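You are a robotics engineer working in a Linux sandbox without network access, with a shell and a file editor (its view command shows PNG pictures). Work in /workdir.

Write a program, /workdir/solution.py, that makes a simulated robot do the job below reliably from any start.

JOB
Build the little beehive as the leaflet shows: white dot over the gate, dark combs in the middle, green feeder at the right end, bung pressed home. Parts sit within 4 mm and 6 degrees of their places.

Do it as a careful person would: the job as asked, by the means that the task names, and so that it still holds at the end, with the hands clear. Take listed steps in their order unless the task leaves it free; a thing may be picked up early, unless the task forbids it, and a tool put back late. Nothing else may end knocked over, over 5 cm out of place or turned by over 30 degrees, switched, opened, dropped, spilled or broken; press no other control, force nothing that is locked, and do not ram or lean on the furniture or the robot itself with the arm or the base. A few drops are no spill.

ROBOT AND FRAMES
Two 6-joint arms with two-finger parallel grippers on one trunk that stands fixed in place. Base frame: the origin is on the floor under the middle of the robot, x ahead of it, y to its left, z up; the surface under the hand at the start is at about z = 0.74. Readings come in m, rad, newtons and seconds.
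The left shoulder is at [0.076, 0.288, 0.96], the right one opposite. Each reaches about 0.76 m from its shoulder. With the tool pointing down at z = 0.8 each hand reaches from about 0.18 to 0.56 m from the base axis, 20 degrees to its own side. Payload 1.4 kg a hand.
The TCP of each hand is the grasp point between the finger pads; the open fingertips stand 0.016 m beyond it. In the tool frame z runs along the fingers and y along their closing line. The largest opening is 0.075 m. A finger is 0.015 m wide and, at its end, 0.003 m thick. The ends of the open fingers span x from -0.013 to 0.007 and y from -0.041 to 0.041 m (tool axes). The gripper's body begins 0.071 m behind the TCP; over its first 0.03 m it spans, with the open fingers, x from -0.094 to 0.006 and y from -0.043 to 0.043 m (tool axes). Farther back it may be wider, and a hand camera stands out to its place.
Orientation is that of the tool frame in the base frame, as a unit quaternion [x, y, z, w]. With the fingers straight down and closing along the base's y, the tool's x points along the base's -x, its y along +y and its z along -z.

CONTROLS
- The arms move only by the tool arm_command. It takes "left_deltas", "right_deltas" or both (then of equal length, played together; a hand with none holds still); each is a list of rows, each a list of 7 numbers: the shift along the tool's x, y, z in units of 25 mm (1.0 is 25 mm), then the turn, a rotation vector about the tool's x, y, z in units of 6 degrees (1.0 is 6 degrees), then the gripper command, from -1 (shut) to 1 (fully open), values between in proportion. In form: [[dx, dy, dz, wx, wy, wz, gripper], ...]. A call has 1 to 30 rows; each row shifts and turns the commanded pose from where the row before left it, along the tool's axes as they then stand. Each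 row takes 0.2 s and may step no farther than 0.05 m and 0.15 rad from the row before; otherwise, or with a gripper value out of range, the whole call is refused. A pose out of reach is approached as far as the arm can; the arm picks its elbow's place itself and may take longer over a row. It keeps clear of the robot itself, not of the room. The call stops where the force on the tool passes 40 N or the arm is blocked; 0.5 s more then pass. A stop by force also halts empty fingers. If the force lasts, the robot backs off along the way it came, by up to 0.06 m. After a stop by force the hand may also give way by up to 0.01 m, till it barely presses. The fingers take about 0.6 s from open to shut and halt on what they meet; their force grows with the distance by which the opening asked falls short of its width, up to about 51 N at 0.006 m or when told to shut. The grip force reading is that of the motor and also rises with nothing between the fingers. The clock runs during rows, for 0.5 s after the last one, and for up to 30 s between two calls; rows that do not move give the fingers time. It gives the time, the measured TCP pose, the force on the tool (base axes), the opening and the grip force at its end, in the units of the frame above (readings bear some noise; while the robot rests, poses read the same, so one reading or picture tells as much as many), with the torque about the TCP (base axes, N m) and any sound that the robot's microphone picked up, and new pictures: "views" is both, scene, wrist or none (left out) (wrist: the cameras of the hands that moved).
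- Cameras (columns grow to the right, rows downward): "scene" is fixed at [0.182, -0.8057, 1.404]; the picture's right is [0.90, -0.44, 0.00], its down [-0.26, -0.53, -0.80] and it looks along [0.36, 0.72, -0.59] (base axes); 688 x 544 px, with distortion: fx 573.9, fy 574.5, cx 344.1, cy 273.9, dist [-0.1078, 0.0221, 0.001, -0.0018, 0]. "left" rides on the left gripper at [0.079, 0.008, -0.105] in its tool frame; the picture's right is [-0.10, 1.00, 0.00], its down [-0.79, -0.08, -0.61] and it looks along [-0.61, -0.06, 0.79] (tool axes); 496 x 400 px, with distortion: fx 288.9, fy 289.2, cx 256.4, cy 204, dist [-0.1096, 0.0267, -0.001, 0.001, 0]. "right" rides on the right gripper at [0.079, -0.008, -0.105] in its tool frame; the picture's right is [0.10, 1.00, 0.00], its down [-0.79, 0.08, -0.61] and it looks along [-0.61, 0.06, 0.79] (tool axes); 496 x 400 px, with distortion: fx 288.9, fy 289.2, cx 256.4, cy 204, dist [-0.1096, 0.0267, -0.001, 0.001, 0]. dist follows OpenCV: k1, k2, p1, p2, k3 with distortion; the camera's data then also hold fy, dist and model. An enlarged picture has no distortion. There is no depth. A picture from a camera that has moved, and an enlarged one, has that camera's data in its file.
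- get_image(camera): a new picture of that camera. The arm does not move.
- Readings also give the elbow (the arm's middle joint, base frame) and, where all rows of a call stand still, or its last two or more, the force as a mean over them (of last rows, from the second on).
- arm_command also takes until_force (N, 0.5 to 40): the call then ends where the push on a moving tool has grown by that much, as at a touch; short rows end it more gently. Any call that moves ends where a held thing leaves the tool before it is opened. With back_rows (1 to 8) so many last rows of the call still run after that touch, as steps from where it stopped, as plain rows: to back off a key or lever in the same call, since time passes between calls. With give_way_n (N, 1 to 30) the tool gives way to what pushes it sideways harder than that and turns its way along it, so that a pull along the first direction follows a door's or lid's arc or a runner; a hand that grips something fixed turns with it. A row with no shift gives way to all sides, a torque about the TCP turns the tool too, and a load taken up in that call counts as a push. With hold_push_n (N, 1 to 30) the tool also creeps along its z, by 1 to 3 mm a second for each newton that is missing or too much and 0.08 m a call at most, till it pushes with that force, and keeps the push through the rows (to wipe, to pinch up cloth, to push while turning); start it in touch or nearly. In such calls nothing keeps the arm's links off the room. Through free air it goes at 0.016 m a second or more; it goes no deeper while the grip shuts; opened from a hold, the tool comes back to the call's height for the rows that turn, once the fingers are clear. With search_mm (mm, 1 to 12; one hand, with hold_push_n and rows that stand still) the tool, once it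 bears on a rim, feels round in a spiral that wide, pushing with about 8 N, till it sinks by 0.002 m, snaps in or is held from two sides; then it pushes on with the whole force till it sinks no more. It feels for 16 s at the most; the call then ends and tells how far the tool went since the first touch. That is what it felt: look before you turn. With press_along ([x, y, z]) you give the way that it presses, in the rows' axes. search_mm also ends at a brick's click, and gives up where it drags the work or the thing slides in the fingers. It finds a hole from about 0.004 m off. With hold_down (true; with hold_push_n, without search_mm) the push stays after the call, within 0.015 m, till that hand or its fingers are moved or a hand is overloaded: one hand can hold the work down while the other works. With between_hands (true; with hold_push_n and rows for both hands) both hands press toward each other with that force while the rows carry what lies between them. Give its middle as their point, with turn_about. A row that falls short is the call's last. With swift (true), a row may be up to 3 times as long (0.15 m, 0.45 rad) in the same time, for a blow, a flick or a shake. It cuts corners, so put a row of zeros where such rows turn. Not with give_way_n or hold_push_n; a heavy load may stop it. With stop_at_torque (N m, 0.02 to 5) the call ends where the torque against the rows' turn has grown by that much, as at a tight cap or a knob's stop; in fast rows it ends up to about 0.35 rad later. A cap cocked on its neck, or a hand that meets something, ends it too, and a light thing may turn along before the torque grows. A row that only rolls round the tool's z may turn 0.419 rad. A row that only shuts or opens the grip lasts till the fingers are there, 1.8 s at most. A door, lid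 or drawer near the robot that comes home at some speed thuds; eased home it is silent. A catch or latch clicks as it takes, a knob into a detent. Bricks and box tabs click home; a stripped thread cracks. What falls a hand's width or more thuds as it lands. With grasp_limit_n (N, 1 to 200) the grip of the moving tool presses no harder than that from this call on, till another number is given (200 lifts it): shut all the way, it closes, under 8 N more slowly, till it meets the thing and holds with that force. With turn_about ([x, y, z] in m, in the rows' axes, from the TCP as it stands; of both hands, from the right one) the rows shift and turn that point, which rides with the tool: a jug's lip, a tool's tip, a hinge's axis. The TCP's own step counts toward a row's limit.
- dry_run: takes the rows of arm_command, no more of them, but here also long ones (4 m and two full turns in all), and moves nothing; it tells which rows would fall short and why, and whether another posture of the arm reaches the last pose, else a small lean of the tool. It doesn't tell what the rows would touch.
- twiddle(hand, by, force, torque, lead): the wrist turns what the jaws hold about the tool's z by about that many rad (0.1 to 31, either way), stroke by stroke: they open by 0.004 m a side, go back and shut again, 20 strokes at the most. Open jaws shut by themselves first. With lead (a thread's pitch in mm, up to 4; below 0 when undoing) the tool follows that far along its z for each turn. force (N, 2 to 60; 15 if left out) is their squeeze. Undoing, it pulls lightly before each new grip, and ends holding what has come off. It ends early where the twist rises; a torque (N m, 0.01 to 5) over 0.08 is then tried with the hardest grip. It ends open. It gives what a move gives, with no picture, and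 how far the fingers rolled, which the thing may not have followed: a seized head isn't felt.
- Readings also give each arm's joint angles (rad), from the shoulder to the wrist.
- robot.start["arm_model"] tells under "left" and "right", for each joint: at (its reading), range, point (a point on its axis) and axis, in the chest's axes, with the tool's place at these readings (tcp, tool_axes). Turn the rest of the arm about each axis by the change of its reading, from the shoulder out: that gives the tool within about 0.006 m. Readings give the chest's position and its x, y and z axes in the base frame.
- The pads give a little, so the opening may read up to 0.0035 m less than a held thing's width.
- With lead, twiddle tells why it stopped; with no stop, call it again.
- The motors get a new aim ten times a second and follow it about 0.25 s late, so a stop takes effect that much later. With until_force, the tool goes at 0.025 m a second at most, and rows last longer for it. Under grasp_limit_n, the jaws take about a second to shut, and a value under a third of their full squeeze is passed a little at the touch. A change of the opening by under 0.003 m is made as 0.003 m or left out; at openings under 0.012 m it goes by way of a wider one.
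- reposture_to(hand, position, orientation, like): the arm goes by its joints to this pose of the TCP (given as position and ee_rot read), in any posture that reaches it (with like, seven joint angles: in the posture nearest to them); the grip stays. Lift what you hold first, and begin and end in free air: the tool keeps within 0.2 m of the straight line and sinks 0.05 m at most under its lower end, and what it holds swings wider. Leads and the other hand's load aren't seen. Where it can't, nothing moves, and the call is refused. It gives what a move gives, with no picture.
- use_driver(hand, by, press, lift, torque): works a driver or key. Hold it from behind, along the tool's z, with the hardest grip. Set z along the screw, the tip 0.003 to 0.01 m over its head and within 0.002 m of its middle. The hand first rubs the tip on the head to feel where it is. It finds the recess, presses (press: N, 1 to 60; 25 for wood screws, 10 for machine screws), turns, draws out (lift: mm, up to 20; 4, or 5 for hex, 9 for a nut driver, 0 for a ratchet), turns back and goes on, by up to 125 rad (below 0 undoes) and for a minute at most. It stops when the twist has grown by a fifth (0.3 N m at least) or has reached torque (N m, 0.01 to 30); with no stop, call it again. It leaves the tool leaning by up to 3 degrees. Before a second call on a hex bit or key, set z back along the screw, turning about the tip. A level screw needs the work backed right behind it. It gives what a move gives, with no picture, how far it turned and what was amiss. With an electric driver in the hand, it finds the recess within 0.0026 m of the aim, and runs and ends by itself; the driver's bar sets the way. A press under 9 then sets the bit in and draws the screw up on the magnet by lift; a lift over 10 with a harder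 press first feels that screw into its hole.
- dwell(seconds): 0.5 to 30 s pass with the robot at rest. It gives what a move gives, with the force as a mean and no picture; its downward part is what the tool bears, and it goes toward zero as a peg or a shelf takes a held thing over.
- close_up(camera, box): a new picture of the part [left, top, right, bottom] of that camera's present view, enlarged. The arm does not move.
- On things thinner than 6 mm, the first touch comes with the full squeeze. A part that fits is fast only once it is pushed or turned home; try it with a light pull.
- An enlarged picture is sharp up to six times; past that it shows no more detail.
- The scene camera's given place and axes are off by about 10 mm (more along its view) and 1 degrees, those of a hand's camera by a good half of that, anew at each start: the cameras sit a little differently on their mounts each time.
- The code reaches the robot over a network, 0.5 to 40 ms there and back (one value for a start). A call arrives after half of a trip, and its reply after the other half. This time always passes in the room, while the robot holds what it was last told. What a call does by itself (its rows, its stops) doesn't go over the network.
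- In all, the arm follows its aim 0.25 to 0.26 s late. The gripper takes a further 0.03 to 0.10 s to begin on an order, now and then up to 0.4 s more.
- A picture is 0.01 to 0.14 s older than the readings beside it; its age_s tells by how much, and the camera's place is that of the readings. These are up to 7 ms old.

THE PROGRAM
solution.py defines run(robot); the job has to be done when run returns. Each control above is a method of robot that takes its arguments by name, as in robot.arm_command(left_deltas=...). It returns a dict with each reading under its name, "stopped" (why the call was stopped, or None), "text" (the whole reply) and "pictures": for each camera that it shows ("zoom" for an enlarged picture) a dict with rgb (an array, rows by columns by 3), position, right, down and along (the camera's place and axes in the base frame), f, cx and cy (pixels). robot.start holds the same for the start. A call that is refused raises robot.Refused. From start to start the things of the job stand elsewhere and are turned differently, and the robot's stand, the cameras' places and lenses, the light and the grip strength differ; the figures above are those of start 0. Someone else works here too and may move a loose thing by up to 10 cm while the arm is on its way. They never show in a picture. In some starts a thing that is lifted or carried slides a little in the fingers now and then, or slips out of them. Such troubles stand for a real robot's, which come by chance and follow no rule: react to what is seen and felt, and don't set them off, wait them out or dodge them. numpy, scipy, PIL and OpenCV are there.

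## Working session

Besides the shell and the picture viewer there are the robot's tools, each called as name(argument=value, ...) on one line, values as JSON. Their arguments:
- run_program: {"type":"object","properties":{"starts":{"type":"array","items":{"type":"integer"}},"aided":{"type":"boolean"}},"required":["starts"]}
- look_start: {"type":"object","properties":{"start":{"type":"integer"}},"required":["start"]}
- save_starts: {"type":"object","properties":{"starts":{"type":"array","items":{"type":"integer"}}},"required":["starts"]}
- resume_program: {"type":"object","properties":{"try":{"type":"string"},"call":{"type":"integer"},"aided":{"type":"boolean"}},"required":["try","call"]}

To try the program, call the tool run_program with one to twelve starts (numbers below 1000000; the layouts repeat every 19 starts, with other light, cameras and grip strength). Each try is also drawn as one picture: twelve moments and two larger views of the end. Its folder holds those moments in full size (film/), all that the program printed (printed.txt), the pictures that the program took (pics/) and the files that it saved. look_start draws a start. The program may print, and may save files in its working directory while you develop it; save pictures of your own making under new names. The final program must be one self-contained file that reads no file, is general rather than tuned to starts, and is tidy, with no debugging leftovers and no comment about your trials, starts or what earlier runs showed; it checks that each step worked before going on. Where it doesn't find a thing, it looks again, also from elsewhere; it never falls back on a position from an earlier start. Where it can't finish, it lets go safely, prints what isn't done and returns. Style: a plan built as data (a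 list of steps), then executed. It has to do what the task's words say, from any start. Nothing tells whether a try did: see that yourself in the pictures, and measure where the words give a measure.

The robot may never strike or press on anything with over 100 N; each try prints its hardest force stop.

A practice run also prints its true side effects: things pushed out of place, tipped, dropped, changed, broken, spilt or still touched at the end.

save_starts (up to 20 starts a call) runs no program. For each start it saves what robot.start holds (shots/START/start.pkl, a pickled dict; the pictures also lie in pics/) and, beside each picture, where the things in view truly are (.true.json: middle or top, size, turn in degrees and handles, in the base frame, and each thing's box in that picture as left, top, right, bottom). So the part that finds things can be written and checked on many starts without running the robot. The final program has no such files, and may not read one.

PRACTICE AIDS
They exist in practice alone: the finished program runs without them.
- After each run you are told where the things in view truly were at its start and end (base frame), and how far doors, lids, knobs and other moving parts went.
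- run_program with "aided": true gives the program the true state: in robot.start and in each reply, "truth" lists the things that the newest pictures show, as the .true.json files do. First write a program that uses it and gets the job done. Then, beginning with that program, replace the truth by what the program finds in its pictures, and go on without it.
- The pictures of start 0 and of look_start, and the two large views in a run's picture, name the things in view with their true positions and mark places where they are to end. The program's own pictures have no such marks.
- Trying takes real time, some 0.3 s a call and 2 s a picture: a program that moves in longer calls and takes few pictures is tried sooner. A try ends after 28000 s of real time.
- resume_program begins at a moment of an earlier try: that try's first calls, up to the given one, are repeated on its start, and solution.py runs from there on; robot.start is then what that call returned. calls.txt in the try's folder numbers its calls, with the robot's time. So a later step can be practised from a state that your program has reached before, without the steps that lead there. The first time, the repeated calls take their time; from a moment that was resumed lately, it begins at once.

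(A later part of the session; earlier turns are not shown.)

```bash
cd /workdir/dev; cat s5_find.py s7_cell.py
```

```text
from s4_arm import *  #dev

# ---------------------------------------------------------------- searching pictures by colour

# Lit and shaded looks of each material beside the table: log(red/green), log(blue/green), log(green), and their spreads.
LOOKS = np.array([
    (TABLE, 0, 0, -0.03, 0.05, 0.06, 0.25), (TABLE, -0.03, 0.02, -0.5, 0.06, 0.07, 0.25),
    (PINE, -0.03, -0.07, 0.46, 0.06, 0.07, 0.14), (PINE, 0.04, -0.2, 0, 0.06, 0.07, 0.3),
    (CORK, 0.08, -0.22, -0.2, 0.08, 0.08, 0.4), (BLUE, -0.6, 0.5, -0.05, 0.13, 0.13, 0.6),
    (YELLOW, -0.06, -0.43, 0.5, 0.07, 0.1, 0.2), (YELLOW, 0.03, -0.65, 0.05, 0.08, 0.12, 0.35),
    (RED, 1.05, 0.05, -1, 0.25, 0.15, 0.5), (GREEN, -0.79, -0.25, 0.29, 0.15, 0.12, 0.3),
    (GREEN, -0.6, -0.3, -0.7, 0.2, 0.15, 0.7), (DARK, 0.22, -0.03, -0.66, 0.08, 0.08, 0.25),
    (DARK, 0.26, -0.18, -1.5, 0.15, 0.15, 0.45), (TEAK, 0.28, -0.2, -0.3, 0.09, 0.07, 0.35),
    (WHITE, -0.14, 0.19, 0.5, 0.07, 0.08, 0.28), (WAX, 0.12, -0.56, -0.6, 0.1, 0.15, 0.55)])


def pixels(lo, hi, step):
    return np.stack(np.meshgrid(np.arange(lo[0], hi[0], step), np.arange(lo[1], hi[1], step)), -1)


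def on_table(eye, rays):
    return eye + rays * ((TABLE_Z - eye[2]) / np.minimum(rays[:, 2:], -0.02))


class Colours:
    """Which material each pixel of a view shows, and where the known things leave that unexplained."""
    STEP = 2

    def __init__(self, view, clutter):
        self.view, self.eye = view, view.camera.T[:3, 3]
        uv = pixels((0, 0), view.size, self.STEP)
        self.size, self.rays = uv.shape[:2], view.rays(uv.reshape(-1, 2))
        colour = view.soft[::self.STEP, ::self.STEP].reshape(-1, 3)
        hidden = cast(self.eye, self.rays, clutter)[0].reshape(self.size).astype(np.float32)
        self.hidden = cv2.erode(hidden, np.ones((5, 5))).ravel()
        inner = (np.abs(on_table(self.eye, self.rays)[:, :2] - [0.64, 0.05]) < [0.28, 0.55]).all(1)
        bare = inner & np.isinf(self.hidden) & (suits(tones(colour), TABLE) > 0.6)
        c = np.log(colour + 12) - np.log((np.median(colour[bare], 0) if bare.sum() > 300 else [138, 120, 97]) + np.array(12))
        c = np.c_[c[:, 0] - c[:, 1], c[:, 2] - c[:, 1], c[:, 1]]
        like = np.zeros((BAR + 1, len(c)), np.float32)
        for stuff, *look in LOOKS:
            like[int(stuff)] = np.maximum(like[int(stuff)], np.exp(-0.5 * (((c - look[:3]) / look[3:]) ** 2).sum(1)))
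        self.like = like / (like.max(0) + 0.02)
        self.like[BAR] = self.like[[PINE, GREEN, DARK]].max(0)
        self.like[ANY] = 0.4
        self.explain([])

    def explain(self, known):
        t, stuff, _, _ = cast(self.eye, self.rays, known)
        self.near = np.minimum(t + 0.01, self.hidden)
        self.gain = self.like - np.maximum(self.like[stuff, np.arange(len(t))], 0.4)
        self.gain[ANY], self.gain[TABLE] = 0.0, 0.6 * np.where(np.isinf(t), self.gain[TABLE], 0.0)

    def rate(self, P, stuff, table=None):
        """For points (..., n, 3): how much better their materials suit the picture than what is known."""
        uv, z = self.view.project(P)
        cell = np.clip(np.rint(uv / self.STEP).astype(int), 0, np.array(self.size[::-1]) - 1)
        index = cell[..., 1] * self.size[1] + cell[..., 0]
        seen = self.view.inside(uv, 0) & (z > 0.02) & (np.linalg.norm(P - self.eye, axis=-1) < self.near[index])
        return (self.gain if table is None else table)[stuff, index] * seen

    def template(self, shape, T):
        """Points that the view would show of a shape and of the table round it, their materials and their area."""
        uv = self.view.project(apply(T, shape.corners))[0]
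        lo, hi = uv.min(0), uv.max(0)
        step = math.sqrt(np.prod(hi - lo)) / 22
        grid = pixels(lo - 3 * step, hi + 3 * step, step)
        rays = self.view.rays(grid.reshape(-1, 2))
        t, stuff, _, who = cast(self.eye, rays, [Body("", shape, T)])
        near = cv2.dilate((who == 0).reshape(grid.shape[:2]).astype(np.uint8), np.ones((5, 5))).ravel() > 0
        P = np.where((who == 0)[:, None], self.eye + np.minimum(t, 9)[:, None] * rays, on_table(self.eye, rays))
        area = (step * np.linalg.norm(T[:3, 3] - self.eye) / self.view.f[0]) ** 2
        return P[near], np.where(who == 0, stuff, TABLE)[near], area

    def score(self, shape, T):
        """The mean gain over what a shape would cover."""
        P, stuff, _ = self.template(shape, T)
        return self.rate(P, stuff).sum() / max((stuff > TABLE).sum(), 1)

    def candidates(self, shape, rest, turns, centre, reach, count=3):
        """The likeliest poses of a shape that stands as `rest` does, within reach of a point."""
        step = max(0.005, shape.radius / 12)

        def poses(xy, yaws):
            return [flat(*xy, 0, yaw) @ rest for yaw in yaws]

        def shifts(half, pitch):
            return np.pad(pixels(-half, half + pitch / 2, pitch).reshape(-1, 2), ((0, 0), (0, 1)))

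        yaws = np.arange(0, 2 * math.pi / turns, math.radians(10))
        parts = [self.template(shape, T)[:2] for T in poses(centre, yaws[::3])]
        P, stuff = (np.concatenate(each) for each in zip(*parts))
        few = np.random.default_rng(0).permutation(len(P))[:260]
        grid = shifts(np.array(reach), 1.5 * step)
        rough = self.rate(P[few] + grid[:, None], stuff[few]).sum(1)
        found, near = [], shifts(np.full(2, 4 * step), step)
        for _ in range(count):
            peak = grid[rough.argmax()]
            rough[np.linalg.norm(grid - peak, axis=1) < 5 * step] = -np.inf
            options = []
            for T in poses(centre + peak[:2], yaws):
                P, stuff, area = self.template(shape, T)
                gain = area * self.rate(P + near[:, None], stuff).sum(1)
                options.append((gain.max(), shifted(T, near[gain.argmax()])))
            found.append(max(options, key=lambda option: option[0]))
        return sorted(found, key=lambda option: -option[0])
from s6_plan import *  #dev

# ---------------------------------------------------------------- the job


class Step:
    """Put a part of this name on the one named `on`, at this place (mm). It is aimed from `mouth` above that."""

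    def __init__(self, name, on=None, place=(0, 0, 0), mouth=8, force=2.5, within=(0.8, 0.8)):
        self.name, self.on, self.place = name, on, pose(np.array(place) / 1000)
        self.mouth, self.force, self.within = mouth / 1000, force, within
        self.part = None


def slot(name, k):
    return Step(name, "box", (34 * (k - 3.5), 0, 12), mouth=19, within=(1.5, 0.6))


def leaflet_steps():
    return [Step("floor"),
            Step("gate", "floor", (0, -68, 16), mouth=26, within=(0.7, 1.2)),
            Step("box", "floor", (0, 18, 16), mouth=25, within=(1.2, 1.0)),
            slot("comb", 3), slot("comb", 4),
            slot("foundation", 1), slot("foundation", 2), slot("foundation", 5),
            slot("feeder", 6),
            Step("crown board", "box", (0, 0, 110), mouth=7, force=1.0),
            Step("bung", "crown board", (0, 0, 10), mouth=19, force=14),
            Step("roof", "box", (0, 0, 94), mouth=32)]


LOOSE = (3, 3, 5, 2.5, 2.5, 2.5)
FLAT = spread((1, 1, 0.3), (0.05, 0.05, 1))


class Cell:
    """The robot with all that it knows of the table."""

    def __init__(self, robot):
        self.robot, self.belief, self.kinds, self.parts = robot, Belief(), make_kinds(), []
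        self.arms = {hand: Arm(hand, robot, self.belief, self.on_reply) for hand in HANDS}
        self.scene = Body("scene", None, camera_pose(robot.start["pictures"]["scene"]))
        self.belief.reset(self.scene, spread((10, 10, 18), 1.2))
        self.overview = View(robot.start["pictures"]["scene"], self.scene)
        table = [block((250, 1150), (-650, 800), (600, 1000 * TABLE_Z), TABLE)]
        stand = [block((-100, 170), (-420, 420), (800, 925), BLACK), block((-90, 0), (-45, 45), (900, 1700), BLACK),
                 block((-300, 1200), (-800, -635), (0, 1150), ANY)]
        self.room = [Body("table", Shape(table, 0.5), np.eye(4)), Body("stand", Shape(stand, 0.5), np.eye(4))]
        self.planner = Planner(self.arms, self.room, self.parts)
        self.parks = {hand: self.planner.parking(arm, self.scene.T[:3, 3]) for hand, arm in self.arms.items()}
        for hand, arm in self.arms.items():
            view = View(robot.start["pictures"][hand], arm.camera)
            self.belief.absorb(self.belief.fit([view], arm.fingers, arm.fingers + [arm]))

    def on_reply(self, reply):
        for arm in self.arms.values():
            arm.read(reply)

    def note(self, *words):  #dev
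        pass  #dev

    def part(self, name):
        return next(part for part in self.parts if part.name == name)

    def add(self, name, T, cov, parent=None):
        part = Part(name, self.kinds[name], T)
        part.attach(parent)
        self.parts.append(part)
        self.belief.reset(part, cov)
        return part

    def doubt(self, part, cov):
        self.belief.fade(part, np.ones(6), cov)

    def robot_bodies(self):
        return [body for arm in self.arms.values() for body in arm.bodies()]

    # ------------------------------------------------------------ looking

    def picture(self, camera, box=None):
        reply = self.robot.get_image(camera=camera) if box is None else self.robot.close_up(camera=camera, box=box)
        return next(iter(reply["pictures"].values()))

    def hand_view(self, arm):
        return View(self.picture(arm.side), arm.camera)

    def scene_view(self, around):
        """The scene camera's picture, enlarged round these points."""
        uv, size = self.overview.project(around)[0], self.overview.size
        half = size / 2 * np.clip(((np.ptp(uv, axis=0) + 16) / size).max(), 0.17, 1.0)
        middle = np.clip((uv.min(0) + uv.max(0)) / 2, half, size - half)
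        return View(self.picture("scene", [int(k) for k in np.r_[middle - half, middle + half]]), self.scene)

    def fit(self, views, shown=None, span=56):
        """Corrects what is known by these views; returns the parts that they show not to be where they should."""
        shown, missing = list(self.parts if shown is None else shown), []
        while True:
            fit = self.belief.fit(views, shown, self.parts + self.room[:1] + self.robot_bodies(), span)
            self.last = fit
            rated = {part: fit.quality(part) for part in shown}
            bad = [part for part, (share, count) in rated.items() if count >= 14 and share < 0.36]
            self.note("fit", fit, views, rated, bad)  #dev
            if not bad:
                self.belief.absorb(fit)
                return missing
            fit.undo()
            missing += bad
            shown = [part for part in shown if part not in bad]

    def look(self, arm, *focus):
        """Looks with a hand and, enlarged round the parts in focus, with the scene camera."""
        views = [self.hand_view(arm)]
        if focus:
            views.append(self.scene_view(np.vstack([apply(part.T, part.shape.corners) for part in focus])))
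        if arm.held:
            self.doubt(arm.held, self.in_hand(arm, 0.7, 0.7))
        missing = self.fit(views)
        lost = [part for part in focus if part in missing]
        if lost:
            for part in lost:
                self.doubt(part, self.in_hand(arm, 8, 9) if part is arm.held else spread((9, 9, 6), (4, 4, 6)))
            if any(part in lost for part in self.fit(views, [part for part in self.parts if part in lost or part not in missing])):
                raise Mishap(f"the {lost[0].name} is not where it was")

    @staticmethod
    def in_hand(arm, mm, deg):
        """The doubt about a held part's pose that comes from its shifting and turning between the fingers."""
        A = adjoint(inv(arm.held.local))
        return A @ spread(mm, deg) @ A.T

    # ------------------------------------------------------------ moving

    def travel(self, arm, T, slide=False):
        q, margin = arm.joints_for(T)
        if margin < -0.02:
            raise Mishap("out of reach")
        arm.follow(self.planner.path(arm, np.clip(q, LOW + 0.02, HIGH - 0.02), slide), learn=not slide)
        self.check_grip(arm)

    def park(self, arm):
        if np.abs(arm.q - self.parks[arm.side]).max() > 0.15:
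            arm.follow(self.planner.path(arm, self.parks[arm.side]))

    def check_grip(self, arm):
        if arm.held and arm.gap < 0.003:
            raise Mishap(f"the {arm.held.name} slipped out")

    def close_on(self, arm, part, g, G):
        """Goes down over a grasp and shuts the fingers."""
        arm.settle(raised(part.T @ G, 0.04), LOOSE, tries=3)
        arm.glide(part.T @ G)
        miss = arm.settle(part.T @ G, (2.5, 1.5, 1.8, 2, 2, 2), tries=5)
        self.note("at grasp", miss_of(arm.T, part.T @ G))  #dev
        if miss > 3:
            raise Mishap(f"the fingers did not get to the {part.name}")
        arm.grip(0.0)
        self.note("gap", arm.gap)  #dev
        if arm.gap < part.kind.width[g] - 0.005:
            raise Mishap(f"the fingers missed the {part.name}")

    def hold(self, arm, part):
        part.attach(arm)
        arm.held, arm.free_bias = part, arm.bias
        self.belief.reset(part, self.in_hand(arm, 2.5, 2.5))
        arm.unsettle(spread(1.5, 0.4))

    def take(self, part, hand, g, skew):
        arm, kind = self.arms[hand], part.kind
        self.park(self.arms[OTHER[hand]])
        pivot = pose(kind.G[g, :3, 3])
        G = pivot @ flat(0, 0, 0, skew) @ inv(pivot) @ kind.G[g]
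        arm.opening = OPEN if skew else kind.opening[g]
        self.travel(arm, raised(part.T @ G, 0.04))
        self.look(arm, part)
        self.close_on(arm, part, g, G)
        support = part.parent
        self.hold(arm, part)
        if skew:
            part.local = inv(kind.G[g])
            self.doubt(part, self.in_hand(arm, 5, 1) + spread(0, (0, 0, 12)))
            arm.relax()
            self.look(arm, part)
        if support is not None:
            self.doubt(support.line()[-1], FLAT)
        self.sliding = kind.slide[g]
        if not self.sliding:
            arm.load = kind.weight
            arm.glide(raised(arm.T, kind.rise))
            self.check_grip(arm)
            self.look(arm, part)
        self.arm = arm

    def let_go(self, arm, opening, support=None):
        part = arm.held
        arm.bias = arm.free_bias
        arm.relax()
        arm.grip(opening)
        part.attach(support)
        arm.held = None
        self.belief.reset(part, spread(3, 2))
        arm.unsettle(spread(1.5, 0.4))

    def back_off(self, arm):
        """Draws the open fingers up, as far as the arm reaches."""
        for height in (0.045, 0.03, 0.02):
            if arm.joints_for(raised(arm.T, height))[1] > 0:
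                return arm.glide(raised(arm.T, height), learn=False)

    def pass_over(self, part, station, hand, g):
        giver, arm, kind = self.arm, self.arms[hand], part.kind
        self.travel(giver, station @ inv(part.local))
        giver.settle(station, (6, 6, 6, 2, 2, 3), part.local, tries=3)
        self.look(giver, part)
        arm.opening = kind.opening[g]
        self.travel(arm, raised(part.T @ kind.G[g], 0.04))
        self.look(arm, part)
        self.close_on(arm, part, g, kind.G[g])
        giver.bias, giver.held = giver.free_bias, None
        self.hold(arm, part)
        giver.relax()
        arm.load = kind.weight
        arm.press((0, 0, 0), arm.q)
        giver.grip(kind.opening[g] + 0.01)
        self.back_off(giver)
        self.park(giver)
        self.check_grip(arm)
        self.look(arm, part)
        self.arm = arm

    def set_down(self, part, station):
        """Puts the held part on the table."""
        arm = self.arm
        if self.sliding:
            self.travel(arm, raised(station @ inv(part.local), 0.002), slide=True)
            arm.settle(station, (5, 5, 9, 5, 5, 2), part.local, tries=3)
        else:
            self.travel(arm, raised(station, 0.025) @ inv(part.local))
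            self.look(arm, part)
            arm.settle(raised(station, 0.02), (4, 4, 6, 1.5, 1.5, 2), part.local, tries=4)
            arm.glide(raised(station, -0.004) @ inv(part.local), 0.006, learn=False)
        self.let_go(arm, arm.gap + 0.02)
        part.T = flat(*part.T[:2, 3], TABLE_Z, yaw_of(part.T))
        self.belief.reset(part, 16 * FLAT)
        self.back_off(arm)
        self.look(arm, part)

    def seat(self, part, step, support, place):
        """Brings the held part over its place, aims it, and presses it in."""
        arm = self.arm
        fine = step.within + (2.5, 0.8, 0.8, 0.7)
        self.travel(arm, raised(support.T @ place, part.kind.rise + 0.006) @ inv(part.local))
        if part.kind.rise > step.mouth + 0.02:
            self.look(arm, part, support)
            arm.settle(raised(support.T @ place, part.kind.rise + 0.006), (2, 1.5, 4, 1, 1, 1), part.local, tries=5)
            arm.glide(raised(support.T @ place, step.mouth + 0.004) @ inv(part.local))
        for attempt in range(4):
            for _ in range(3):
                self.look(arm, part, support)
                before = arm.q
                arm.settle(raised(support.T @ place, step.mouth), fine, part.local)
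                self.note("mouth", twist(support.T @ place, part.T), self.belief.doubt(part, support))  #dev
                if np.abs(arm.q - before).max() < 0.012:
                    break
            goal = support.T @ place @ inv(part.local)
            q = arm.joints_for(goal)[0]
            arm.glide(goal, 0.005, learn=False)
            self.note("down", twist(support.T @ place, part.T))  #dev
            for aside in ((0, 0), (0, 1), (0, -1), (1, 0), (-1, 0)):
                arm.press(support.T[:3, :3] @ [2.0 * aside[0], 2.0 * aside[1], -step.force], q)
                self.check_grip(arm)
                self.note("pressed", aside, twist(support.T @ place, part.T))  #dev
                if (part.T - support.T @ place)[2, 3] < 0.003:
                    break
            arm.unsettle(spread(2.5, 0.6))
            self.doubt(support.line()[-1], FLAT)
            self.look(arm, part, support)
            miss = twist(support.T @ place, part.T)
            self.note("seated?", miss)  #dev
            if miss[2] < 0.003 and np.abs(miss[:2]).max() < 0.003:
                break
            arm.push = np.zeros(3)
            arm.glide(raised(arm.T, step.mouth + 0.003 - miss[2]), 0.006, learn=False)
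        self.let_go(arm, arm.gap + 0.008, support)
        self.back_off(arm)
        self.look(arm, part, support)
        self.note("left", twist(support.T @ place, part.T))  #dev

    # ------------------------------------------------------------ the steps

    def goal(self, step):
        return self.site if step.on is None else self.part(step.on).T @ step.place

    def done(self, step):
        if step.part is None:
            return False
        misses = np.array([twist(goal, step.part.T) for goal in step.part.kind.copies(self.goal(step))])
        mm, deg = (15, 6) if step.on is None else (3.2, 4) if step.part.kind.turns < 3 else (3.2, 12)
        return ((np.abs(misses[:, :3]).max(1) < mm / 1000) & (np.abs(misses[:, 3:]).max(1) < math.radians(deg))).any()

    def advance(self, step):
        """Plans a part's way to its place, and carries it out up to where the part is next put down."""
        part = step.part
        moves = self.planner.route(part, self.goal(step))
        self.note("route", part, moves)  #dev
        if moves is None:
            raise Mishap(f"the {part.name} is out of reach")
        for move in moves:
            if move[0] == "take":
                self.take(part, *move[1:])
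            elif move[0] == "pass":
                self.pass_over(part, *move[1:])
            elif move is moves[-1] and step.on is not None:
                support = self.part(step.on)
                places = part.kind.copies(step.place)
                return self.seat(part, step, support, min(places, key=lambda place: gap(support.T @ place, move[1])[1]))
            else:
                return self.set_down(part, move[1])

    def survey(self):
        for hand, arm in self.arms.items():
            for azimuth in SIDE[hand] * np.radians([10, -20, -45]):
                at = shoulder(hand) + [0.38 * math.cos(azimuth), 0.38 * math.sin(azimuth), 0.03]
                self.travel(arm, pose(at, tool_axes(1.3 * azimuth, math.radians(20))))
                self.look(arm)
            self.park(arm)

    def choose_site(self, steps):
        pool, places, jobs = list(self.parts), {None: np.eye(4)}, []
        for step in steps:
            step.part = next(part for part in pool if part.name == step.name)
            pool.remove(step.part)
            places[step.name] = places[step.on] @ step.place
            jobs.append((step.part, places[step.name]))
        self.site = self.planner.site(jobs)
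```

```bash
cd /workdir/dev; cat s6_plan.py; cat dv.py sh.py
```

```text
from s5_find import *  #dev

# ---------------------------------------------------------------- the parts, and how to hold them

LEANS = (12, 25, 35, 45, 54, 62, 70)
ROUND = range(0, 360, 20)
LIFT, SLIDE = False, True


def hand_spheres(opening):
    """Centres and radii of spheres that cover a hand."""
    body = [(-44, 0, -120, 33), (-44, 0, -165, 36), (-44, 0, -225, 42), (10, 0, -114, 10), (35, 0, -114, 10), (60, 0, -114, 11)]
    body += [(x, y, z, 8) for x, z in ((85.5, -106.5), (88.5, -123.5), (78.5, -116.5), (95.5, -113.5)) for y in (-12, 12)]
    body += [(x, y, -78, 17) for x in (-82, -44, -7) for y in (-29, 0, 29)]
    finger = [(-55, 13, -50, 9), (0, 13, -50, 9), (-38, 8, -30, 6.5), (2, 8, -30, 6.5)]
    tip = [(-22, 3.3, -12, 3.3), (5, 3.3, -12, 3.3), (-13, 2.5, 0, 2.5), (5, 2.5, 0, 2.5), (-3.5, 1.5, 14, 1.5), (5.4, 1.5, 14, 1.5)]
    rows = np.array(body + [(x, s * (y + 500 * opening), z, r) for x, y, z, r in finger + tip for s in (-1, 1)]) / 1000
    return rows[:, :3], rows[:, 3]


CENTRES, RADII = hand_spheres(0)
FINGERS = CENTRES[:, 2] > -0.06
RADII, COUNTS = RADII + np.where(FINGERS, -0.003, 0.002), np.where(FINGERS, 2.0, 1.0)


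def distances(P, bodies, far=0.07):
    """How far points are from the nearest body, up to `far`."""
    flat_P = P.reshape(-1, 3)
    d = np.full(len(flat_P), far)
    low = np.nonzero(flat_P[:, 2] < max([apply(b.T, b.shape.corners)[:, 2].max() for b in bodies] + [-9]) + far)[0]
    x, y, z = flat_P[low].T.copy()
    for body in bodies:
        box = apply(body.T, body.shape.corners)
        (x0, y0, z0), (x1, y1, z1) = box.min(0) - far, box.max(0) + far
        near = low[(x > x0) & (x < x1) & (y > y0) & (y < y1) & (z > z0) & (z < z1)]
        for chunk in np.array_split(near, len(near) // 20000 + 1) if len(near) else ():
            d[chunk] = np.minimum(d[chunk], body.shape.depth(apply(inv(body.T), flat_P[chunk])))
    return d.reshape(P.shape[:-1])


def carried(T, P):
    """Points (..., n, 3) that ride on poses (..., 4, 4)."""
    return P @ np.swapaxes(T[..., :3, :3], -1, -2) + T[..., None, :3, 3]


def raised(T, height):
    T = T.copy()
    T[..., 2, 3] += height
    return T


def crowding(clear):
    """The cost of passing this close to something."""
    return np.where(clear < 0, np.inf, 2.5 * np.maximum(1 - clear / 0.014, 0) ** 2)


class Kind:
    """A sort of part: its shape, how many ways round it looks the same, its weight, and its grasps.

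    Each spot is (point, headings, width, opening, cost, whether the part may only be slid), in mm and degrees.
    """

    def __init__(self, shape, turns=1, weight=0.0, rise=0.03, spots=(), passable=False, skews=()):
        self.shape, self.turns, self.weight, self.rise, self.skews = shape, turns, weight, rise, skews
        size = shape.hi - shape.lo
        grid = [np.linspace(a, b, int(n / 0.022) + 2) for a, b, n in zip(shape.lo, shape.hi, size)]
        P = np.stack(np.meshgrid(*grid), -1).reshape(-1, 3)
        self.skin = P[((P == shape.lo) | (P == shape.hi)).any(1)]
        rows = [(pose(np.array(point) / 1000, tool_axes(math.radians(heading), math.radians(lean))), width / 1000,
                 opening / 1000, cost + (lean / 48) ** 2, slide)
                for point, headings, width, opening, cost, slide in spots for heading in headings for lean in LEANS]
        if rows:
            G, width, opening, cost, slide = (np.array(column) for column in zip(*rows))
            spheres = np.array([hand_spheres(each)[0] for each in opening])
            P = carried(G, spheres)
            own = np.min([distances(P + UP * h, [Body("", shape, np.eye(4))]) for h in (0, 0.02, 0.045)], 0) - RADII
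            cost = cost + crowding(own[:, ~FINGERS].min(1))
            ok = np.isfinite(cost)
            self.G, self.width, self.opening, self.cost, self.slide, self.spheres, P = (
                each[ok] for each in (G, width, opening, cost, slide, spheres, P))
            apart = np.array([(np.linalg.norm(p[:, None] - P[:, None], axis=3) - RADII - RADII[:, None]).min((1, 2))
                              for p in P]) if passable else None
            self.clash = None if apart is None else crowding(0.5 * (apart - 0.016))

    def copies(self, T):
        """The poses in which the part looks the same."""
        return np.array([T @ flat(0, 0, 0, 2 * math.pi * k / self.turns) for k in range(self.turns)])


def frame_kind(wood, filling, half):
    width = max(18, 2 * half)
    spots = [((0, y, 99), (h,), width, width + 12, (y / 36) ** 2, LIFT)
             for h in (90, -90) for y in np.sign(h) * np.array([-42, -28, -14, 0, 20])]
    return Kind(frame_shape(wood, filling, half), 2, 0.8, 0.11, spots, passable=True)


def make_kinds():
    posts = [((x, -68, 36), (0, 90, 180, 270), 20, 42, 0, LIFT) for x in (-34, 34)]
    rails = [((x, 96.6, 36), (0, 180), 11, 34, 1, SLIDE) for x in (-70, 0, 70)]
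    rails += [((x, y, 36), (90, 270), 11, 34, 1, SLIDE) for x in (-124.8, 124.8) for y in (-15, 50)]
    walls = [((x, y, 100), (0, 180), 14, 40, (x / 40) ** 2, LIFT) for x in (-68, -34, 0, 34, 68) for y in (-66, 66)]
    walls += [((x, y, 98), (90, 270), 14, 40, 3 + abs(y) / 20, LIFT) for x in (-111, 111) for y in (-30, 0, 30)]
    handle = [((x, 0, 85), (0, 180), 20, 46, (x / 30) ** 2, LIFT) for x in (-32, -16, 0, 16, 32)]
    handle += [((x, 0, 93), (0, 180), 20, 46, 0, SLIDE) for x in (-24, 0, 24)]
    return {
        "floor": Kind(floor_shape(), 1, 3.5, 0.025, posts + rails),
        "gate": Kind(gate_shape(), 2, 0.2, 0.035, [((x, 0, 36), (0, 180), 8, 32, abs(x) / 8, LIFT) for x in (-12, 0, 12)]),
        "box": Kind(box_shape(), 1, 4.5, 0.05, walls),
        "comb": frame_kind(DARK, DARK, 10),
        "foundation": frame_kind(PINE, WAX, 1),
        "feeder": frame_kind(GREEN, GREEN, 11),
        "crown board": Kind(crown_shape(), 2, 1.3, 0.03, [((0, 0, 27), ROUND, 52, 75, 0, LIFT)]),
        "bung": Kind(bung_shape(), len(ROUND), 0.2, 0.04, [((0, 0, 32), ROUND, 38, 64, 0, LIFT)]),
        "roof": Kind(roof_shape(), 2, 3.5, 0.075, handle, passable=True, skews=(15, 28, 40, 50)),
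        "rack": Kind(rack_shape(), 2), "gate block": Kind(holder_shape(), 2), "leaflet": Kind(leaflet_shape())}


class Part(Body):
    def __init__(self, name, kind, T):
        super().__init__(name, kind.shape, T)
        self.kind = kind


# ---------------------------------------------------------------- planning

HANDS = tuple(SIDE)
REGRASP, HANDOVER = 9.0, 6.0


def spacing(T, shape, bodies):
    """The least gap, seen from above, between a shape's outline at poses (..., 4, 4) and the bodies' outlines."""
    mine = carried(T, shape.corners)[..., :2]
    least = np.full(T.shape[:-2], 1.0)
    for body in bodies:
        theirs = apply(body.T, body.shape.corners)[:, :2]
        axes = np.concatenate([np.broadcast_to(body.T[:2, :3], T[..., :2, :3].shape), T[..., :2, :3]], -1)
        axes = axes / np.maximum(np.linalg.norm(axes, axis=-2, keepdims=True), 0.3)
        a, b = mine @ axes, theirs @ axes
        apart = np.maximum(a.min(-2) - b.max(-2), b.min(-2) - a.max(-2))
        least = np.minimum(least, np.where(np.linalg.norm(axes, axis=-2) > 0.9, apart, -1).max(-1))
    return least


def level_poses(x, y, z, yaw):
    x, y, z, yaw = np.broadcast_arrays(x, y, z, yaw)
    T = np.tile(np.eye(4), x.shape + (1, 1))
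    T[..., 0, 0], T[..., 0, 1], T[..., 1, 0], T[..., 1, 1] = np.cos(yaw), -np.sin(yaw), np.sin(yaw), np.cos(yaw)
    T[..., :3, 3] = np.stack([x, y, z], -1)
    return T


class Planner:
    """Chooses grasps, resting places on the way and the hive's site, from what the arms can reach."""

    def __init__(self, arms, room, parts):
        self.arms, self.room, self.parts, self.rng = arms, room, parts, np.random.default_rng(0)
        self.table, self.shunned = None, {}

    def map_table(self):
        self.table = ConvexHull(np.vstack([apply(part.T, part.shape.corners)[:, :2] for part in self.parts])).equations

    def others(self, part):
        """The parts that stay behind when this one is taken."""
        return [other for other in self.parts if part not in other.line() and not isinstance(other.line()[-1], Arm)]

    def on_table(self, T, shape):
        """Whether the shape keeps to the area that the things stood on at first, which is surely table."""
        P = carried(T, shape.corners)[..., :2]
        return (P @ self.table[:, :2].T + self.table[:, 2]).max((-1, -2)) < 0.02

    def holding(self, kind, stations, bodies, rise, itself=(), spheres=None):
        """The cost [station, hand, grasp] of holding a part at each station, and of lifting it straight up."""
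        T = (stations[:, None] if stations.ndim == 3 else stations) @ kind.G
        cost, above = np.empty((len(T), 2, len(kind.G))), raised(T, np.where(kind.slide, 0.03, max(rise, 0.04)))
        for h, hand in enumerate(HANDS):
            margin = self.arms[hand].joints_for(T)[1]
            ok = margin > 0.07
            margin[ok] = np.minimum(margin[ok], self.arms[hand].joints_for(above[ok])[1] + 0.02)
            cost[:, h] = np.where(margin > 0.07, 3 * np.maximum(1 - margin / 0.3, 0) ** 2, np.inf)
        s, g = np.nonzero(np.isfinite(cost).any(1))
        P = carried(T[s, g], kind.spheres[g] if spheres is None else spheres)
        d = np.minimum(distances(P, bodies), distances(P + 0.035 * UP, bodies))
        d = np.minimum(d, distances(P, itself) + np.where(FINGERS, -0.002, 0.008))
        cost[s, :, g] += crowding(((d - RADII) * COUNTS).min(1))[:, None]
        return cost + kind.cost / 2

    def slidable(self, start, stations, shape, bodies):
        """Whether a part can be slid straight from its pose to each station."""
        t = np.linspace(0.15, 0.85, 6)[:, None]
        turn = wrap(np.arctan2(stations[:, 1, 0], stations[:, 0, 0]) - yaw_of(start))
        p = start[:3, 3] + t[..., None] * (stations[:, :3, 3] - start[:3, 3])
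        way = level_poses(p[..., 0], p[..., 1], TABLE_Z, yaw_of(start) + t * turn)
        return (spacing(way, shape, bodies) > min(0.004, spacing(start, shape, bodies))).all(0)

    def picking(self, part, starts):
        """The cost [hand, grasp] of taking a part, and the turn by which the closing fingers are to set it straight."""
        kind, others = part.kind, self.others(part)
        cost = self.holding(kind, starts, others + self.room, kind.rise).min(0)
        skew = np.zeros(cost.shape)
        for angle in np.radians([s * a for a in kind.skews for s in (-1, 1)]):
            turned = np.array([[start @ pose(p) @ flat(0, 0, 0, angle) @ pose(-p) for p in kind.G[:, :3, 3]] for start in starts])
            wide = self.holding(kind, turned, others + self.room, kind.rise, [part], hand_spheres(OPEN)[0])
            room = spacing(turned, kind.shape, others)[:, None]
            wide = (wide + np.where(room > -0.012, 200 * np.maximum(0.008 - room, 0), np.inf)).min(0) + 2 + 6 * abs(angle)
            cost, skew = np.minimum(cost, wide), np.where(wide < cost, angle, skew)
        return cost + self.shunned.get(part, 0.0), skew

    def shun(self, part, hand, g):
        """Makes a grasp that failed, and those much like it, less attractive."""
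        G = part.kind.G
        alike = np.exp(-((G - G[g]) ** 2).sum((1, 2)) / 0.05 - ((G - G[g])[:, :3, 3] ** 2).sum(1) / 0.02 ** 2)
        self.shunned[part] = self.shunned.get(part, 0.0) + 2.5 * np.outer(np.array(HANDS) == hand, alike)

    def table_stations(self, part, count):
        """Free places on the table near a part, upright."""
        n = 6000
        x, y = (part.T[:2, 3] + self.rng.normal(size=(n, 2)) * self.rng.uniform(0.02, 0.16, (n, 1))).T
        T = level_poses(x, y, TABLE_Z, self.rng.uniform(0, 2 * math.pi, n))
        return T[self.on_table(T, part.shape) & (spacing(T, part.shape, self.others(part)) > 0.02)][:count]

    def air_stations(self, part):
        """Places between the two arms where a part may change hands."""
        T = level_poses(*np.meshgrid((0.35, 0.4, 0.45), (-0.06, 0, 0.06), (0.87, 0.92, 0.96), np.radians(range(0, 360, 20))))
        T = T.reshape(-1, 4, 4)
        return T[distances(carried(T, part.kind.skin), self.others(part) + self.room).min(1) > 0.04]

    def ways(self, part, starts, far):
        """All ways of coming to hold a part: rounds of (cost [hand, grasp], the moves that lead to each)."""
        kind, others = part.kind, self.others(part)
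        cost, skew = self.picking(part, starts)
        rounds = [(cost, lambda h, g: [("take", HANDS[h], g, skew[h, g])])]
        if not far:
            return rounds
        table = self.table_stations(part, 260)
        at_table = self.holding(kind, table, others + self.room, kind.rise)
        stuck = np.where(kind.slide & ~self.slidable(part.T, table, kind.shape, others)[:, None], np.inf, 0)[:, None]
        moved = 8 * np.linalg.norm(table[:, :2, 3] - part.T[:2, 3], axis=1)

        def regrasp(cost, moves, extra):
            down = (cost + at_table + extra).reshape(len(table), -1)
            up = (down.min(1) + moved + REGRASP)[:, None, None] + at_table

            def trace(h, g):
                s = up[:, h, g].argmin()
                return moves(*np.unravel_index(down[s].argmin(), cost.shape)) + [("put", table[s]), ("take", HANDS[h], g, 0)]
            return up.min(0), trace

        def handover(cost, moves):
            across = (cost + at_air)[:, ::-1, :, None] + kind.clash + at_air[:, :, None, :] + HANDOVER

            def trace(h, g):
                s, first = np.unravel_index(across[:, h, :, g].argmin(), across[:, h, :, g].shape)
                return moves(1 - h, first) + [("pass", air[s], HANDS[h], g)]
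            return across.min((0, 2)), trace

        if len(table):
            rounds.append(regrasp(*rounds[0], stuck))
            rounds.append(regrasp(*rounds[1], 0.0))
        if kind.clash is not None:
            air = self.air_stations(part)
            at_air = self.holding(kind, air, others + self.room, 0.0) + np.where(kind.slide, np.inf, 0)
            rounds += [handover(*each) for each in rounds] if len(air) else []
        return rounds

    def route(self, part, goal):
        """The cheapest list of moves that brings a part to its goal, or None."""
        kind, others = part.kind, self.others(part)
        goals = kind.copies(goal)
        placing = self.holding(kind, goals, others + self.room, kind.rise, spheres=hand_spheres(kind.width.max())[0])
        placing += np.where(kind.slide & (goal[2, 3] > TABLE_Z + 0.005), np.inf, 0)
        stuck = np.where(kind.slide & ~self.slidable(part.T, goals, kind.shape, others)[:, None], np.inf, 0)[:, None]
        for far in (False, True):
            rounds = self.ways(part, part.T[None], far)
            total = np.array([cost + placing + (stuck if k == 0 else 0) for k, (cost, _) in enumerate(rounds)])
            if total.min() < (np.inf if far else REGRASP):
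                k, s, h, g = np.unravel_index(total.argmin(), total.shape)
                self.last = total.min()  #dev
                return rounds[k][1](h, g) + [("put", goals[s])]
        return None

    def site(self, jobs):
        """Where to build: the pose of the floor from which all (part, place on the floor) are easiest to do."""
        floor = jobs[0][0]
        n = 200000
        sites = level_poses(self.rng.uniform(0.42, 0.76, n), self.rng.uniform(-0.15, 0.3, n), TABLE_Z, self.rng.uniform(-math.pi, math.pi, n))
        sites = np.concatenate([floor.T[None], sites[self.on_table(sites, floor.shape)]])
        room = spacing(sites, floor.shape, self.others(floor))
        free = np.nonzero((room > 0.008) | (np.arange(len(sites)) == 0))[0][:2500]
        sites, total = sites[free], 3 * np.maximum(1 - room[free] / 0.03, 0) ** 2
        built, waiting, held = [], self.others(floor), {}
        self.detail = {}  #dev
        for part, place in jobs:
            kind, waiting = part.kind, [other for other in waiting if other is not part]
            if part.name not in held:
                rounds = self.ways(part, kind.copies(part.T), part.name != 'bung')
                held[part.name] = [cost for cost, _ in rounds]
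            direct, cost = held[part.name][0], np.min(held[part.name][1:] + [held[part.name][0] + 30], 0)
            cost = np.where(np.isfinite(cost), cost, 60.0)
            inside = crowding((distances(carried(place @ kind.G, kind.spheres), built) - RADII)[:, ~FINGERS].min(1))
            placing = self.holding(kind, sites @ place, waiting + self.room, kind.rise) + inside
            placing += np.where(kind.slide & (part is not floor), np.inf, 0)
            stuck = kind.slide & ~self.slidable(part.T, sites, kind.shape, waiting)[:, None] if part is floor else False
            each = (np.minimum(direct + np.where(stuck, np.inf, 0)[..., None, :] if part is floor else direct, cost) + placing).min((1, 2))
            each[0] *= 1.0 if part is not floor else 0.0 if np.isfinite(each[0]) else 1.0
            each[0] = 0.0 if part is floor else each[0]
            total = total + np.minimum(each, 200)
            self.detail[part.name + str(len(built))] = each  #dev
            built.append(Body("", part.shape, place))
        self.best, self.room_left = total.argmin(), room[free][total.argmin()]  #dev
        return sites[total.argmin()]

    def figure(self, arm, q):
        """Centres and radii of spheres that cover an arm at joint readings (..., 6)."""
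        centres, radii = hand_spheres(arm.gap if arm.held else max(arm.gap, arm.opening))
        elbow, wrist = np.moveaxis(arm.joints_at(q)[..., 1:3, :], -2, 0)
        forearm = np.stack([elbow + t * (wrist - elbow) for t in (0, 0.25, 0.5, 0.75, 1)], -2)
        return np.concatenate([carried(arm.pose_at(q), centres), forearm], -2), np.r_[radii, np.full(5, 0.055)]

    def parking(self, arm, eye):
        """Joint readings at which an arm is out of the way, and hides little of the table from the scene camera."""
        side = SIDE[arm.side]
        T = np.array([pose(shoulder(arm.side) + [r * math.cos(a), r * math.sin(a), z], tool_axes(a + roll, lean))
                      for a in side * np.radians([15, 35, 55, 75, 95]) for r in (0.22, 0.28) for z in (0.0, 0.05)
                      for lean in (0.1, 0.4) for roll in (-1.2, 0, 1.2)])
        q, margin = arm.joints_for(T)
        P, radii = self.figure(arm, q)
        rays = unit(np.pad(pixels((0.3, -0.45), (0.9, 0.6), 0.04).reshape(-1, 2), ((0, 0), (0, 1))) + TABLE_Z * UP - eye)
        aside = ((P - eye) ** 2).sum(-1)[..., None] - ((P - eye) @ rays.T) ** 2
        hidden = (aside < (radii[:, None] + 0.01) ** 2).any(1).mean(1)
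        clear = (distances(P, self.room) - radii).min(1)
        return q[(hidden + 0.012 * np.abs(q[:, [0, 5]]).sum(1) + (margin < 0.15) + (clear < 0.02)).argmin()]

    def path(self, arm, goal, slide=False):
        """Joint readings, one a row, that lead to the goal's clear of everything, keeping a held part level."""
        held, start = arm.held, arm.q
        bodies = self.others(held) + self.room + self.arms[OTHER[arm.side]].bodies()
        other = self.arms[OTHER[arm.side]].held
        bodies += [] if other in (None, held) else [other]
        ends = arm.pose_at(np.array([start, goal]))
        ups = held.local[:3, 2] if held else None
        t = np.linspace(0, 4, 33)
        hats = np.maximum(1 - np.abs(t[:, None] - np.arange(5)), 0)

        def trace(knots):
            """Knots (..., 3, 6) hold the progress, a shift, a turn and a lean, on top of the straight way in joints."""
            u = hats[:, 1:4] @ knots[..., :1] + hats[:, 4:]
            bump = hats[:, 1:4] @ knots[..., 1:]
            T = arm.pose_at(start + u * (goal - start))
            if held:
                want = unit((1 - u) * (ends[0, :3, :3] @ ups) + u * (ends[1, :3, :3] @ ups))
                turn = Rotation.from_rotvec(np.cross(T[..., :3, :3] @ ups, want).reshape(-1, 3))
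                T[..., :3, :3] = turn.as_matrix().reshape(T[..., :3, :3].shape) @ T[..., :3, :3]
            else:
                T[..., :3, :3] = T[..., :3, :3] @ Rotation.from_rotvec(bump.reshape(-1, 5)[:, 4:] * [0, 1, 0]).as_matrix().reshape(T[..., :3, :3].shape)
            T[..., :3, :3] = level_poses(0, 0, 0, bump[..., 3])[..., :3, :3] @ T[..., :3, :3]
            T[..., :3, 3] += bump[..., :3]
            if slide:
                T[..., 2, 3] = ends[0, 2, 3] + u[..., 0] * (ends[1, 2, 3] - ends[0, 2, 3])
            q, margin = arm.joints_for(T)
            P, radii = self.figure(arm, q)
            clear = (distances(P, bodies) - radii).min(-1)
            if held:
                skin = carried(T @ held.local, held.kind.skin)
                clear = np.minimum(clear, distances(skin, [b for b in bodies if not (slide and b is self.room[0])]).min(-1))
            steps = np.linalg.norm(np.diff(T[..., :3, 3], axis=-2), axis=-1) + 0.12 * np.abs(np.diff(q, axis=-2)).max(-1)
            gone = np.pad(np.cumsum(steps, -1), [(0, 0)] * (steps.ndim - 1) + [(1, 0)])
            slope = 0.0 if slide else 0.2
            need = np.minimum(clear[..., :1] + slope * gone, clear[..., -1:] + slope * (gone[..., -1:] - gone))
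            need = np.minimum(need - 0.003, 0.003 if slide else 0.016)
            reach = np.minimum(0.05, np.minimum(margin[..., :1], margin[..., -1:]) - 0.01)
            wrong = np.maximum(need - clear, 0) + 0.2 * np.maximum(reach - margin, 0) + np.maximum(steps.max(-1) - 0.09, 0)[..., None]
            near = (np.maximum(1 - clear[..., 1:] / 0.035, 0) ** 2 * steps).sum(-1)
            return gone[..., -1] + 4 * near + 60 * wrong.sum(-1), wrong.max(-1), q, gone, clear

        best = np.zeros((3, 6))
        best[:, 0] = (0.25, 0.5, 0.75)
        cost, wrong, q, gone, clear = trace(best)
        sigma = np.array([0.15, 0.05, 0.05, 0.05, 0.2, 0.2]) * (0.4 if slide else 1.0)
        for attempt in range(14):
            if wrong <= 0 and (cost < 1.35 * gone[-1] or attempt >= 4):
                break
            scale = self.rng.uniform(0.1, 1.0 if attempt % 4 < 2 else 0.4, (40, 1, 1))
            knots = best + sigma * scale * (self.rng.normal(size=(40, 3, 6)) + self.rng.normal(size=(40, 1, 6)))
            if attempt == 0:
                knots[:20, :, 0] = (0.02, 0.5, 0.98)
                knots[:20, :, 3] = np.linspace(0.02, 0.17, 20)[:, None]
                knots[:20:2, :, [1, 2, 4, 5]] = 0
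            knots[..., 0] = np.clip(knots[..., 0], 0, 1)
            tried = trace(knots)
            k = tried[0].argmin()
            if tried[0][k] < cost:
                best, (cost, wrong, q, gone, clear) = knots[k], (each[k] for each in tried)
        if wrong > 0.004:
            raise Mishap("no free way")
        pace = np.minimum(np.clip(0.9 * clear, 0.014, 0.045), 0.012 + 0.35 * np.minimum(gone, gone[-1] - gone))
        rows = np.r_[0, np.cumsum(np.diff(gone) / pace[1:] + 1e-9)]
        at = np.linspace(0, rows[-1], int(rows[-1]) + 3)[1:]
        return np.stack([np.interp(at, rows, each) for each in q.T], -1)
# offline helpers
from s4_arm import *
import pickle, json, sys, time
from sheet import sheet
np.set_printoptions(precision=2,suppress=True,linewidth=170)
SH={'hive floor':floor_shape(),'hive box':box_shape(),'crown board':crown_shape(),'hive roof':roof_shape(),'cork bung':bung_shape(),'entrance gate':gate_shape(),'gate block':holder_shape(),'frame rack':rack_shape(),
 'foundation frame':frame_shape(PINE,WAX,1),'comb frame':frame_shape(DARK,DARK,10),'frame feeder':frame_shape(GREEN,GREEN,11)}
def truebodies(truth):
    return [Body(t['name'],SH[t['name']],flat(*t['centre'][:2],t['foot_top_z'][0],math.radians(t['yaw']))) for t in truth if t['name'] in SH]
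def overlay(v,E,k=2,sig=1.5,rad=11):
    im=cv2.resize(v.rgb,None,fx=k,fy=k,interpolation=cv2.INTER_CUBIC)
    for e in E:
        if e.view is not v: continue
        uv=v.project(apply(e.body.T,e.points))[0]
        w=e.pull(sig)[1] if hasattr(e,'score') else np.ones(e.count)
        for (u,vv),ww in zip(uv,w): cv2.circle(im,(int(((u+.5)*k-.5)*8),int(((vv+.5)*k-.5)*8)),rad,(0,220,0) if ww>.5 else (255,0,255),-1,cv2.LINE_AA,3)
    return im
def wire(v,bodies,k=2,im=None,col=(255,0,255),allb=None):
    if im is None: im=cv2.resize(v.rgb,None,fx=k,fy=k,interpolation=cv2.INTER_CUBIC)
    for b in bodies:
        uv,z=v.project(apply(b.T,b.shape.verts))
        for i,j in b.shape.edges[:,:2]:
            if min(z[i],z[j])>.02: cv2.line(im,tuple((((uv[i]+.5)*k-.5)*8).astype(int)),tuple((((uv[j]+.5)*k-.5)*8).astype(int)),col,1,cv2.LINE_AA,3)
    return im
def load(run): return [l for l in pickle.load(open(f'/workdir/runs/{run}/log.pkl','rb')) if l['kind']=='pic']
def start(s):
    st=pickle.load(open(f'/workdir/shots/{s}/start.pkl','rb')); d={}
    for c in ['scene','left','right']:
        for t in json.load(open(f'/workdir/shots/{s}/pics/000_{c}.true.json'))['things']: d[t['name'],tuple(t['centre'])]=t
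    return st,list(d.values())
class FakeRobot:
    def __init__(s,st): s.start=st
def calibrated(s):
    st,T=start(s); B=Belief(); cam=Body('scene',None,camera_pose(st['pictures']['scene'])); B.reset(cam,spread((10,10,18),1.2))
    arms=[Arm(h,FakeRobot(st),B,None) for h in SIDE]; v=View(st['pictures']['scene'],cam); parts=truebodies(T)
    table=Body('table',Shape([block((250,1100),(-700,800),(700,740),TABLE)],.05),np.eye(4))
    rob=[b for a in arms for b in [a]+a.fingers+a.limbs]
    F=B.fit([v],parts,parts+[table]+rob); B.absorb(F)
    return st,v,parts,arms,F
import sys,cv2
sys.path.insert(0,'/workdir/dev')
from sheet import sheet
run=sys.argv[1]; idx=eval(sys.argv[2]); cols=int(sys.argv[3]) if len(sys.argv)>3 else 3; w=int(sys.argv[4]) if len(sys.argv)>4 else 520
import glob
run=glob.glob(f'/workdir/runs/{run}*')[0]
sheet([(i,cv2.imread(f'{run}/o{i:03d}.jpg')[...,::-1]) for i in idx if glob.glob(f'{run}/o{i:03d}.jpg')],'/tmp/s.png',cols,w)
```

run_program(starts=[2,11], aided=true)

```text
start 2: the program ran to its end; ended at 21 s after 4 calls; force stops 0; side effects: none; picture: runs/010_start2/film.png
truly, at the start (base frame, m): hive floor middle [0.616, 0.057, 0.758], turned -80.0 degrees; entrance gate middle [0.412, 0.152, 0.765], turned -94.0 degrees; hive box middle [0.713, 0.446, 0.795], turned -137.0 degrees; foundation frame middle [0.404, -0.167, 0.797], turned -91.0 degrees; foundation frame middle [0.402, -0.29, 0.797], turned -91.0 degrees; comb frame middle [0.404, -0.208, 0.797], turned -91.0 degrees; comb frame middle [0.401, -0.372, 0.797], turned -91.0 degrees; foundation frame middle [0.402, -0.331, 0.797], turned -91.0 degrees; frame feeder middle [0.403, -0.249, 0.797], turned -91.0 degrees; crown board middle [0.471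, 0.355, 0.752], turned -98.0 degrees; hive roof middle [0.619, -0.284, 0.785], turned -94.0 degrees; cork bung middle [0.368, -0.006, 0.755], turned -134.0 degrees; frame rack middle [0.403, -0.27, 0.789], turned -91.0 degrees; gate block middle [0.412, 0.152, 0.748], turned -94.0 degrees
truly, at the end (base frame, m): hive floor middle [0.616, 0.057, 0.758], turned -80.0 degrees; entrance gate middle [0.412, 0.152, 0.765], turned -94.0 degrees; hive box middle [0.713, 0.446, 0.795], turned -137.0 degrees; foundation frame middle [0.404, -0.167, 0.797], turned -91.0 degrees; foundation frame middle [0.402, -0.29, 0.797], turned -91.0 degrees; comb frame middle [0.404, -0.208, 0.797], turned -91.0 degrees; comb frame middle [0.401, -0.372, 0.797], turned -91.0 degrees; foundation frame middle [0.402, -0.331, 0.797], turned -91.0 degrees; frame feeder middle [0.403, -0.249, 0.797], turned -91.0 degrees; crown board middle [0.471, 0.355, 0.752], turned -98.0 degrees; hive roof middle [0.619, -0.284, 0.785], turned -94.0 degrees; cork bung middle [0.368, -0.006, 0.755], turned -134.0 degrees; gate block middle [0.412, 0.152, 0.748], turned -94.0 degrees

start 11: the program ran to its end; ended at 22 s after 5 calls; force stops 0; side effects: none; picture: runs/010_start11/film.png
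truly, at the start (base frame, m): hive floor middle [0.55, 0.019, 0.758], turned -89.0 degrees; entrance gate middle [0.382, -0.042, 0.765], turned -91.0 degrees; hive box middle [0.599, 0.364, 0.795], turned 15.0 degrees; foundation frame middle [0.377, -0.199, 0.797], turned -92.0 degrees; foundation frame middle [0.373, -0.322, 0.797], turned -92.0 degrees; comb frame middle [0.375, -0.24, 0.797], turned -92.0 degrees; comb frame middle [0.37, -0.404, 0.797], turned -92.0 degrees; foundation frame middle [0.371, -0.363, 0.797], turned -92.0 degrees; frame feeder middle [0.374, -0.281, 0.797], turned -92.0 degrees; crown board middle [0.363, 0.295, 0.752], turned -94.0 degrees; hive roof middle [0.607, -0.288, 0.785], turned -78.0 degrees; cork bung middle [0.297, -0.013, 0.755], turned 93.0 degrees; frame rack middle [0.373, -0.302, 0.789], turned -92.0 degrees; gate block middle [0.382, -0.042, 0.748], turned -91.0 degrees
truly, at the end (base frame, m): hive floor middle [0.55, 0.019, 0.758], turned -89.0 degrees; entrance gate middle [0.382, -0.042, 0.765], turned -91.0 degrees; hive box middle [0.599, 0.364, 0.795], turned 15.0 degrees; foundation frame middle [0.377, -0.199, 0.797], turned -92.0 degrees; foundation frame middle [0.373, -0.322, 0.797], turned -92.0 degrees; comb frame middle [0.375, -0.24, 0.797], turned -92.0 degrees; comb frame middle [0.37, -0.404, 0.797], turned -92.0 degrees; foundation frame middle [0.371, -0.363, 0.797], turned -92.0 degrees; frame feeder middle [0.374, -0.281, 0.797], turned -92.0 degrees; crown board middle [0.363, 0.295, 0.752], turned -94.0 degrees; hive roof middle [0.607, -0.288, 0.785], turned -78.0 degrees; cork bung middle [0.297, -0.013, 0.755], turned 93.0 degrees; frame rack middle [0.373, -0.302, 0.789],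 turned -92.0 degrees
```

```bash
cd /workdir/runs; cat 010_start2/log.txt; echo; cat 010_start11/log.txt; cat 010_start2/calls.txt | cut -c1-300
```

```text
[4 21s 15] Traceback (most recent call last):
  File "solution.py", line 6, in run
    c.from_truth(); c.survey(); steps=leaflet_steps(); c.choose_site(steps); c.say('site',fm(c.site))
    ~~~~~~~~~~~~^^
  File "/workdir/dev/lab.py", line 45, in from_truth
    n=NM[t['name']]; s.add(n,flat(*t['centre'][:2],t['foot_top_z'][0],math.radians(t['yaw'])),FLAT,s.part('rack') if n in('comb','foundation','feeder') else s.part('gate block') if n=='gate' else None)
                                                                                                   ~~~~~~^^^^^^^^
  File "/workdir/dev/s7_cell.py", line 62, in part
    return next(part for part in self.parts if part.name == name)
StopIteration

[4 21s 15] robot calls took 13

[5 22s 15] Traceback (most recent call last):
  File "solution.py", line 6, in run
    c.from_truth(); c.survey(); steps=leaflet_steps(); c.choose_site(steps); c.say('site',fm(c.site))
    ~~~~~~~~~~~~^^
  File "/workdir/dev/lab.py", line 45, in from_truth
    n=NM[t['name']]; s.add(n,flat(*t['centre'][:2],t['foot_top_z'][0],math.radians(t['yaw'])),FLAT,s.part('rack') if n in('comb','foundation','feeder') else s.part('gate block') if n=='gate' else None)
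                                                                                                                                                             ~~~~~~^^^^^^^^^^^^^^
  File "/workdir/dev/s7_cell.py", line 62, in part
    return next(part for part in self.parts if part.name == name)
StopIteration

[5 22s 15] robot calls took 13
1 7.7 s arm_command
2 14.6 s arm_command
3 20.9 s arm_command
4 20.9 s get_image
```

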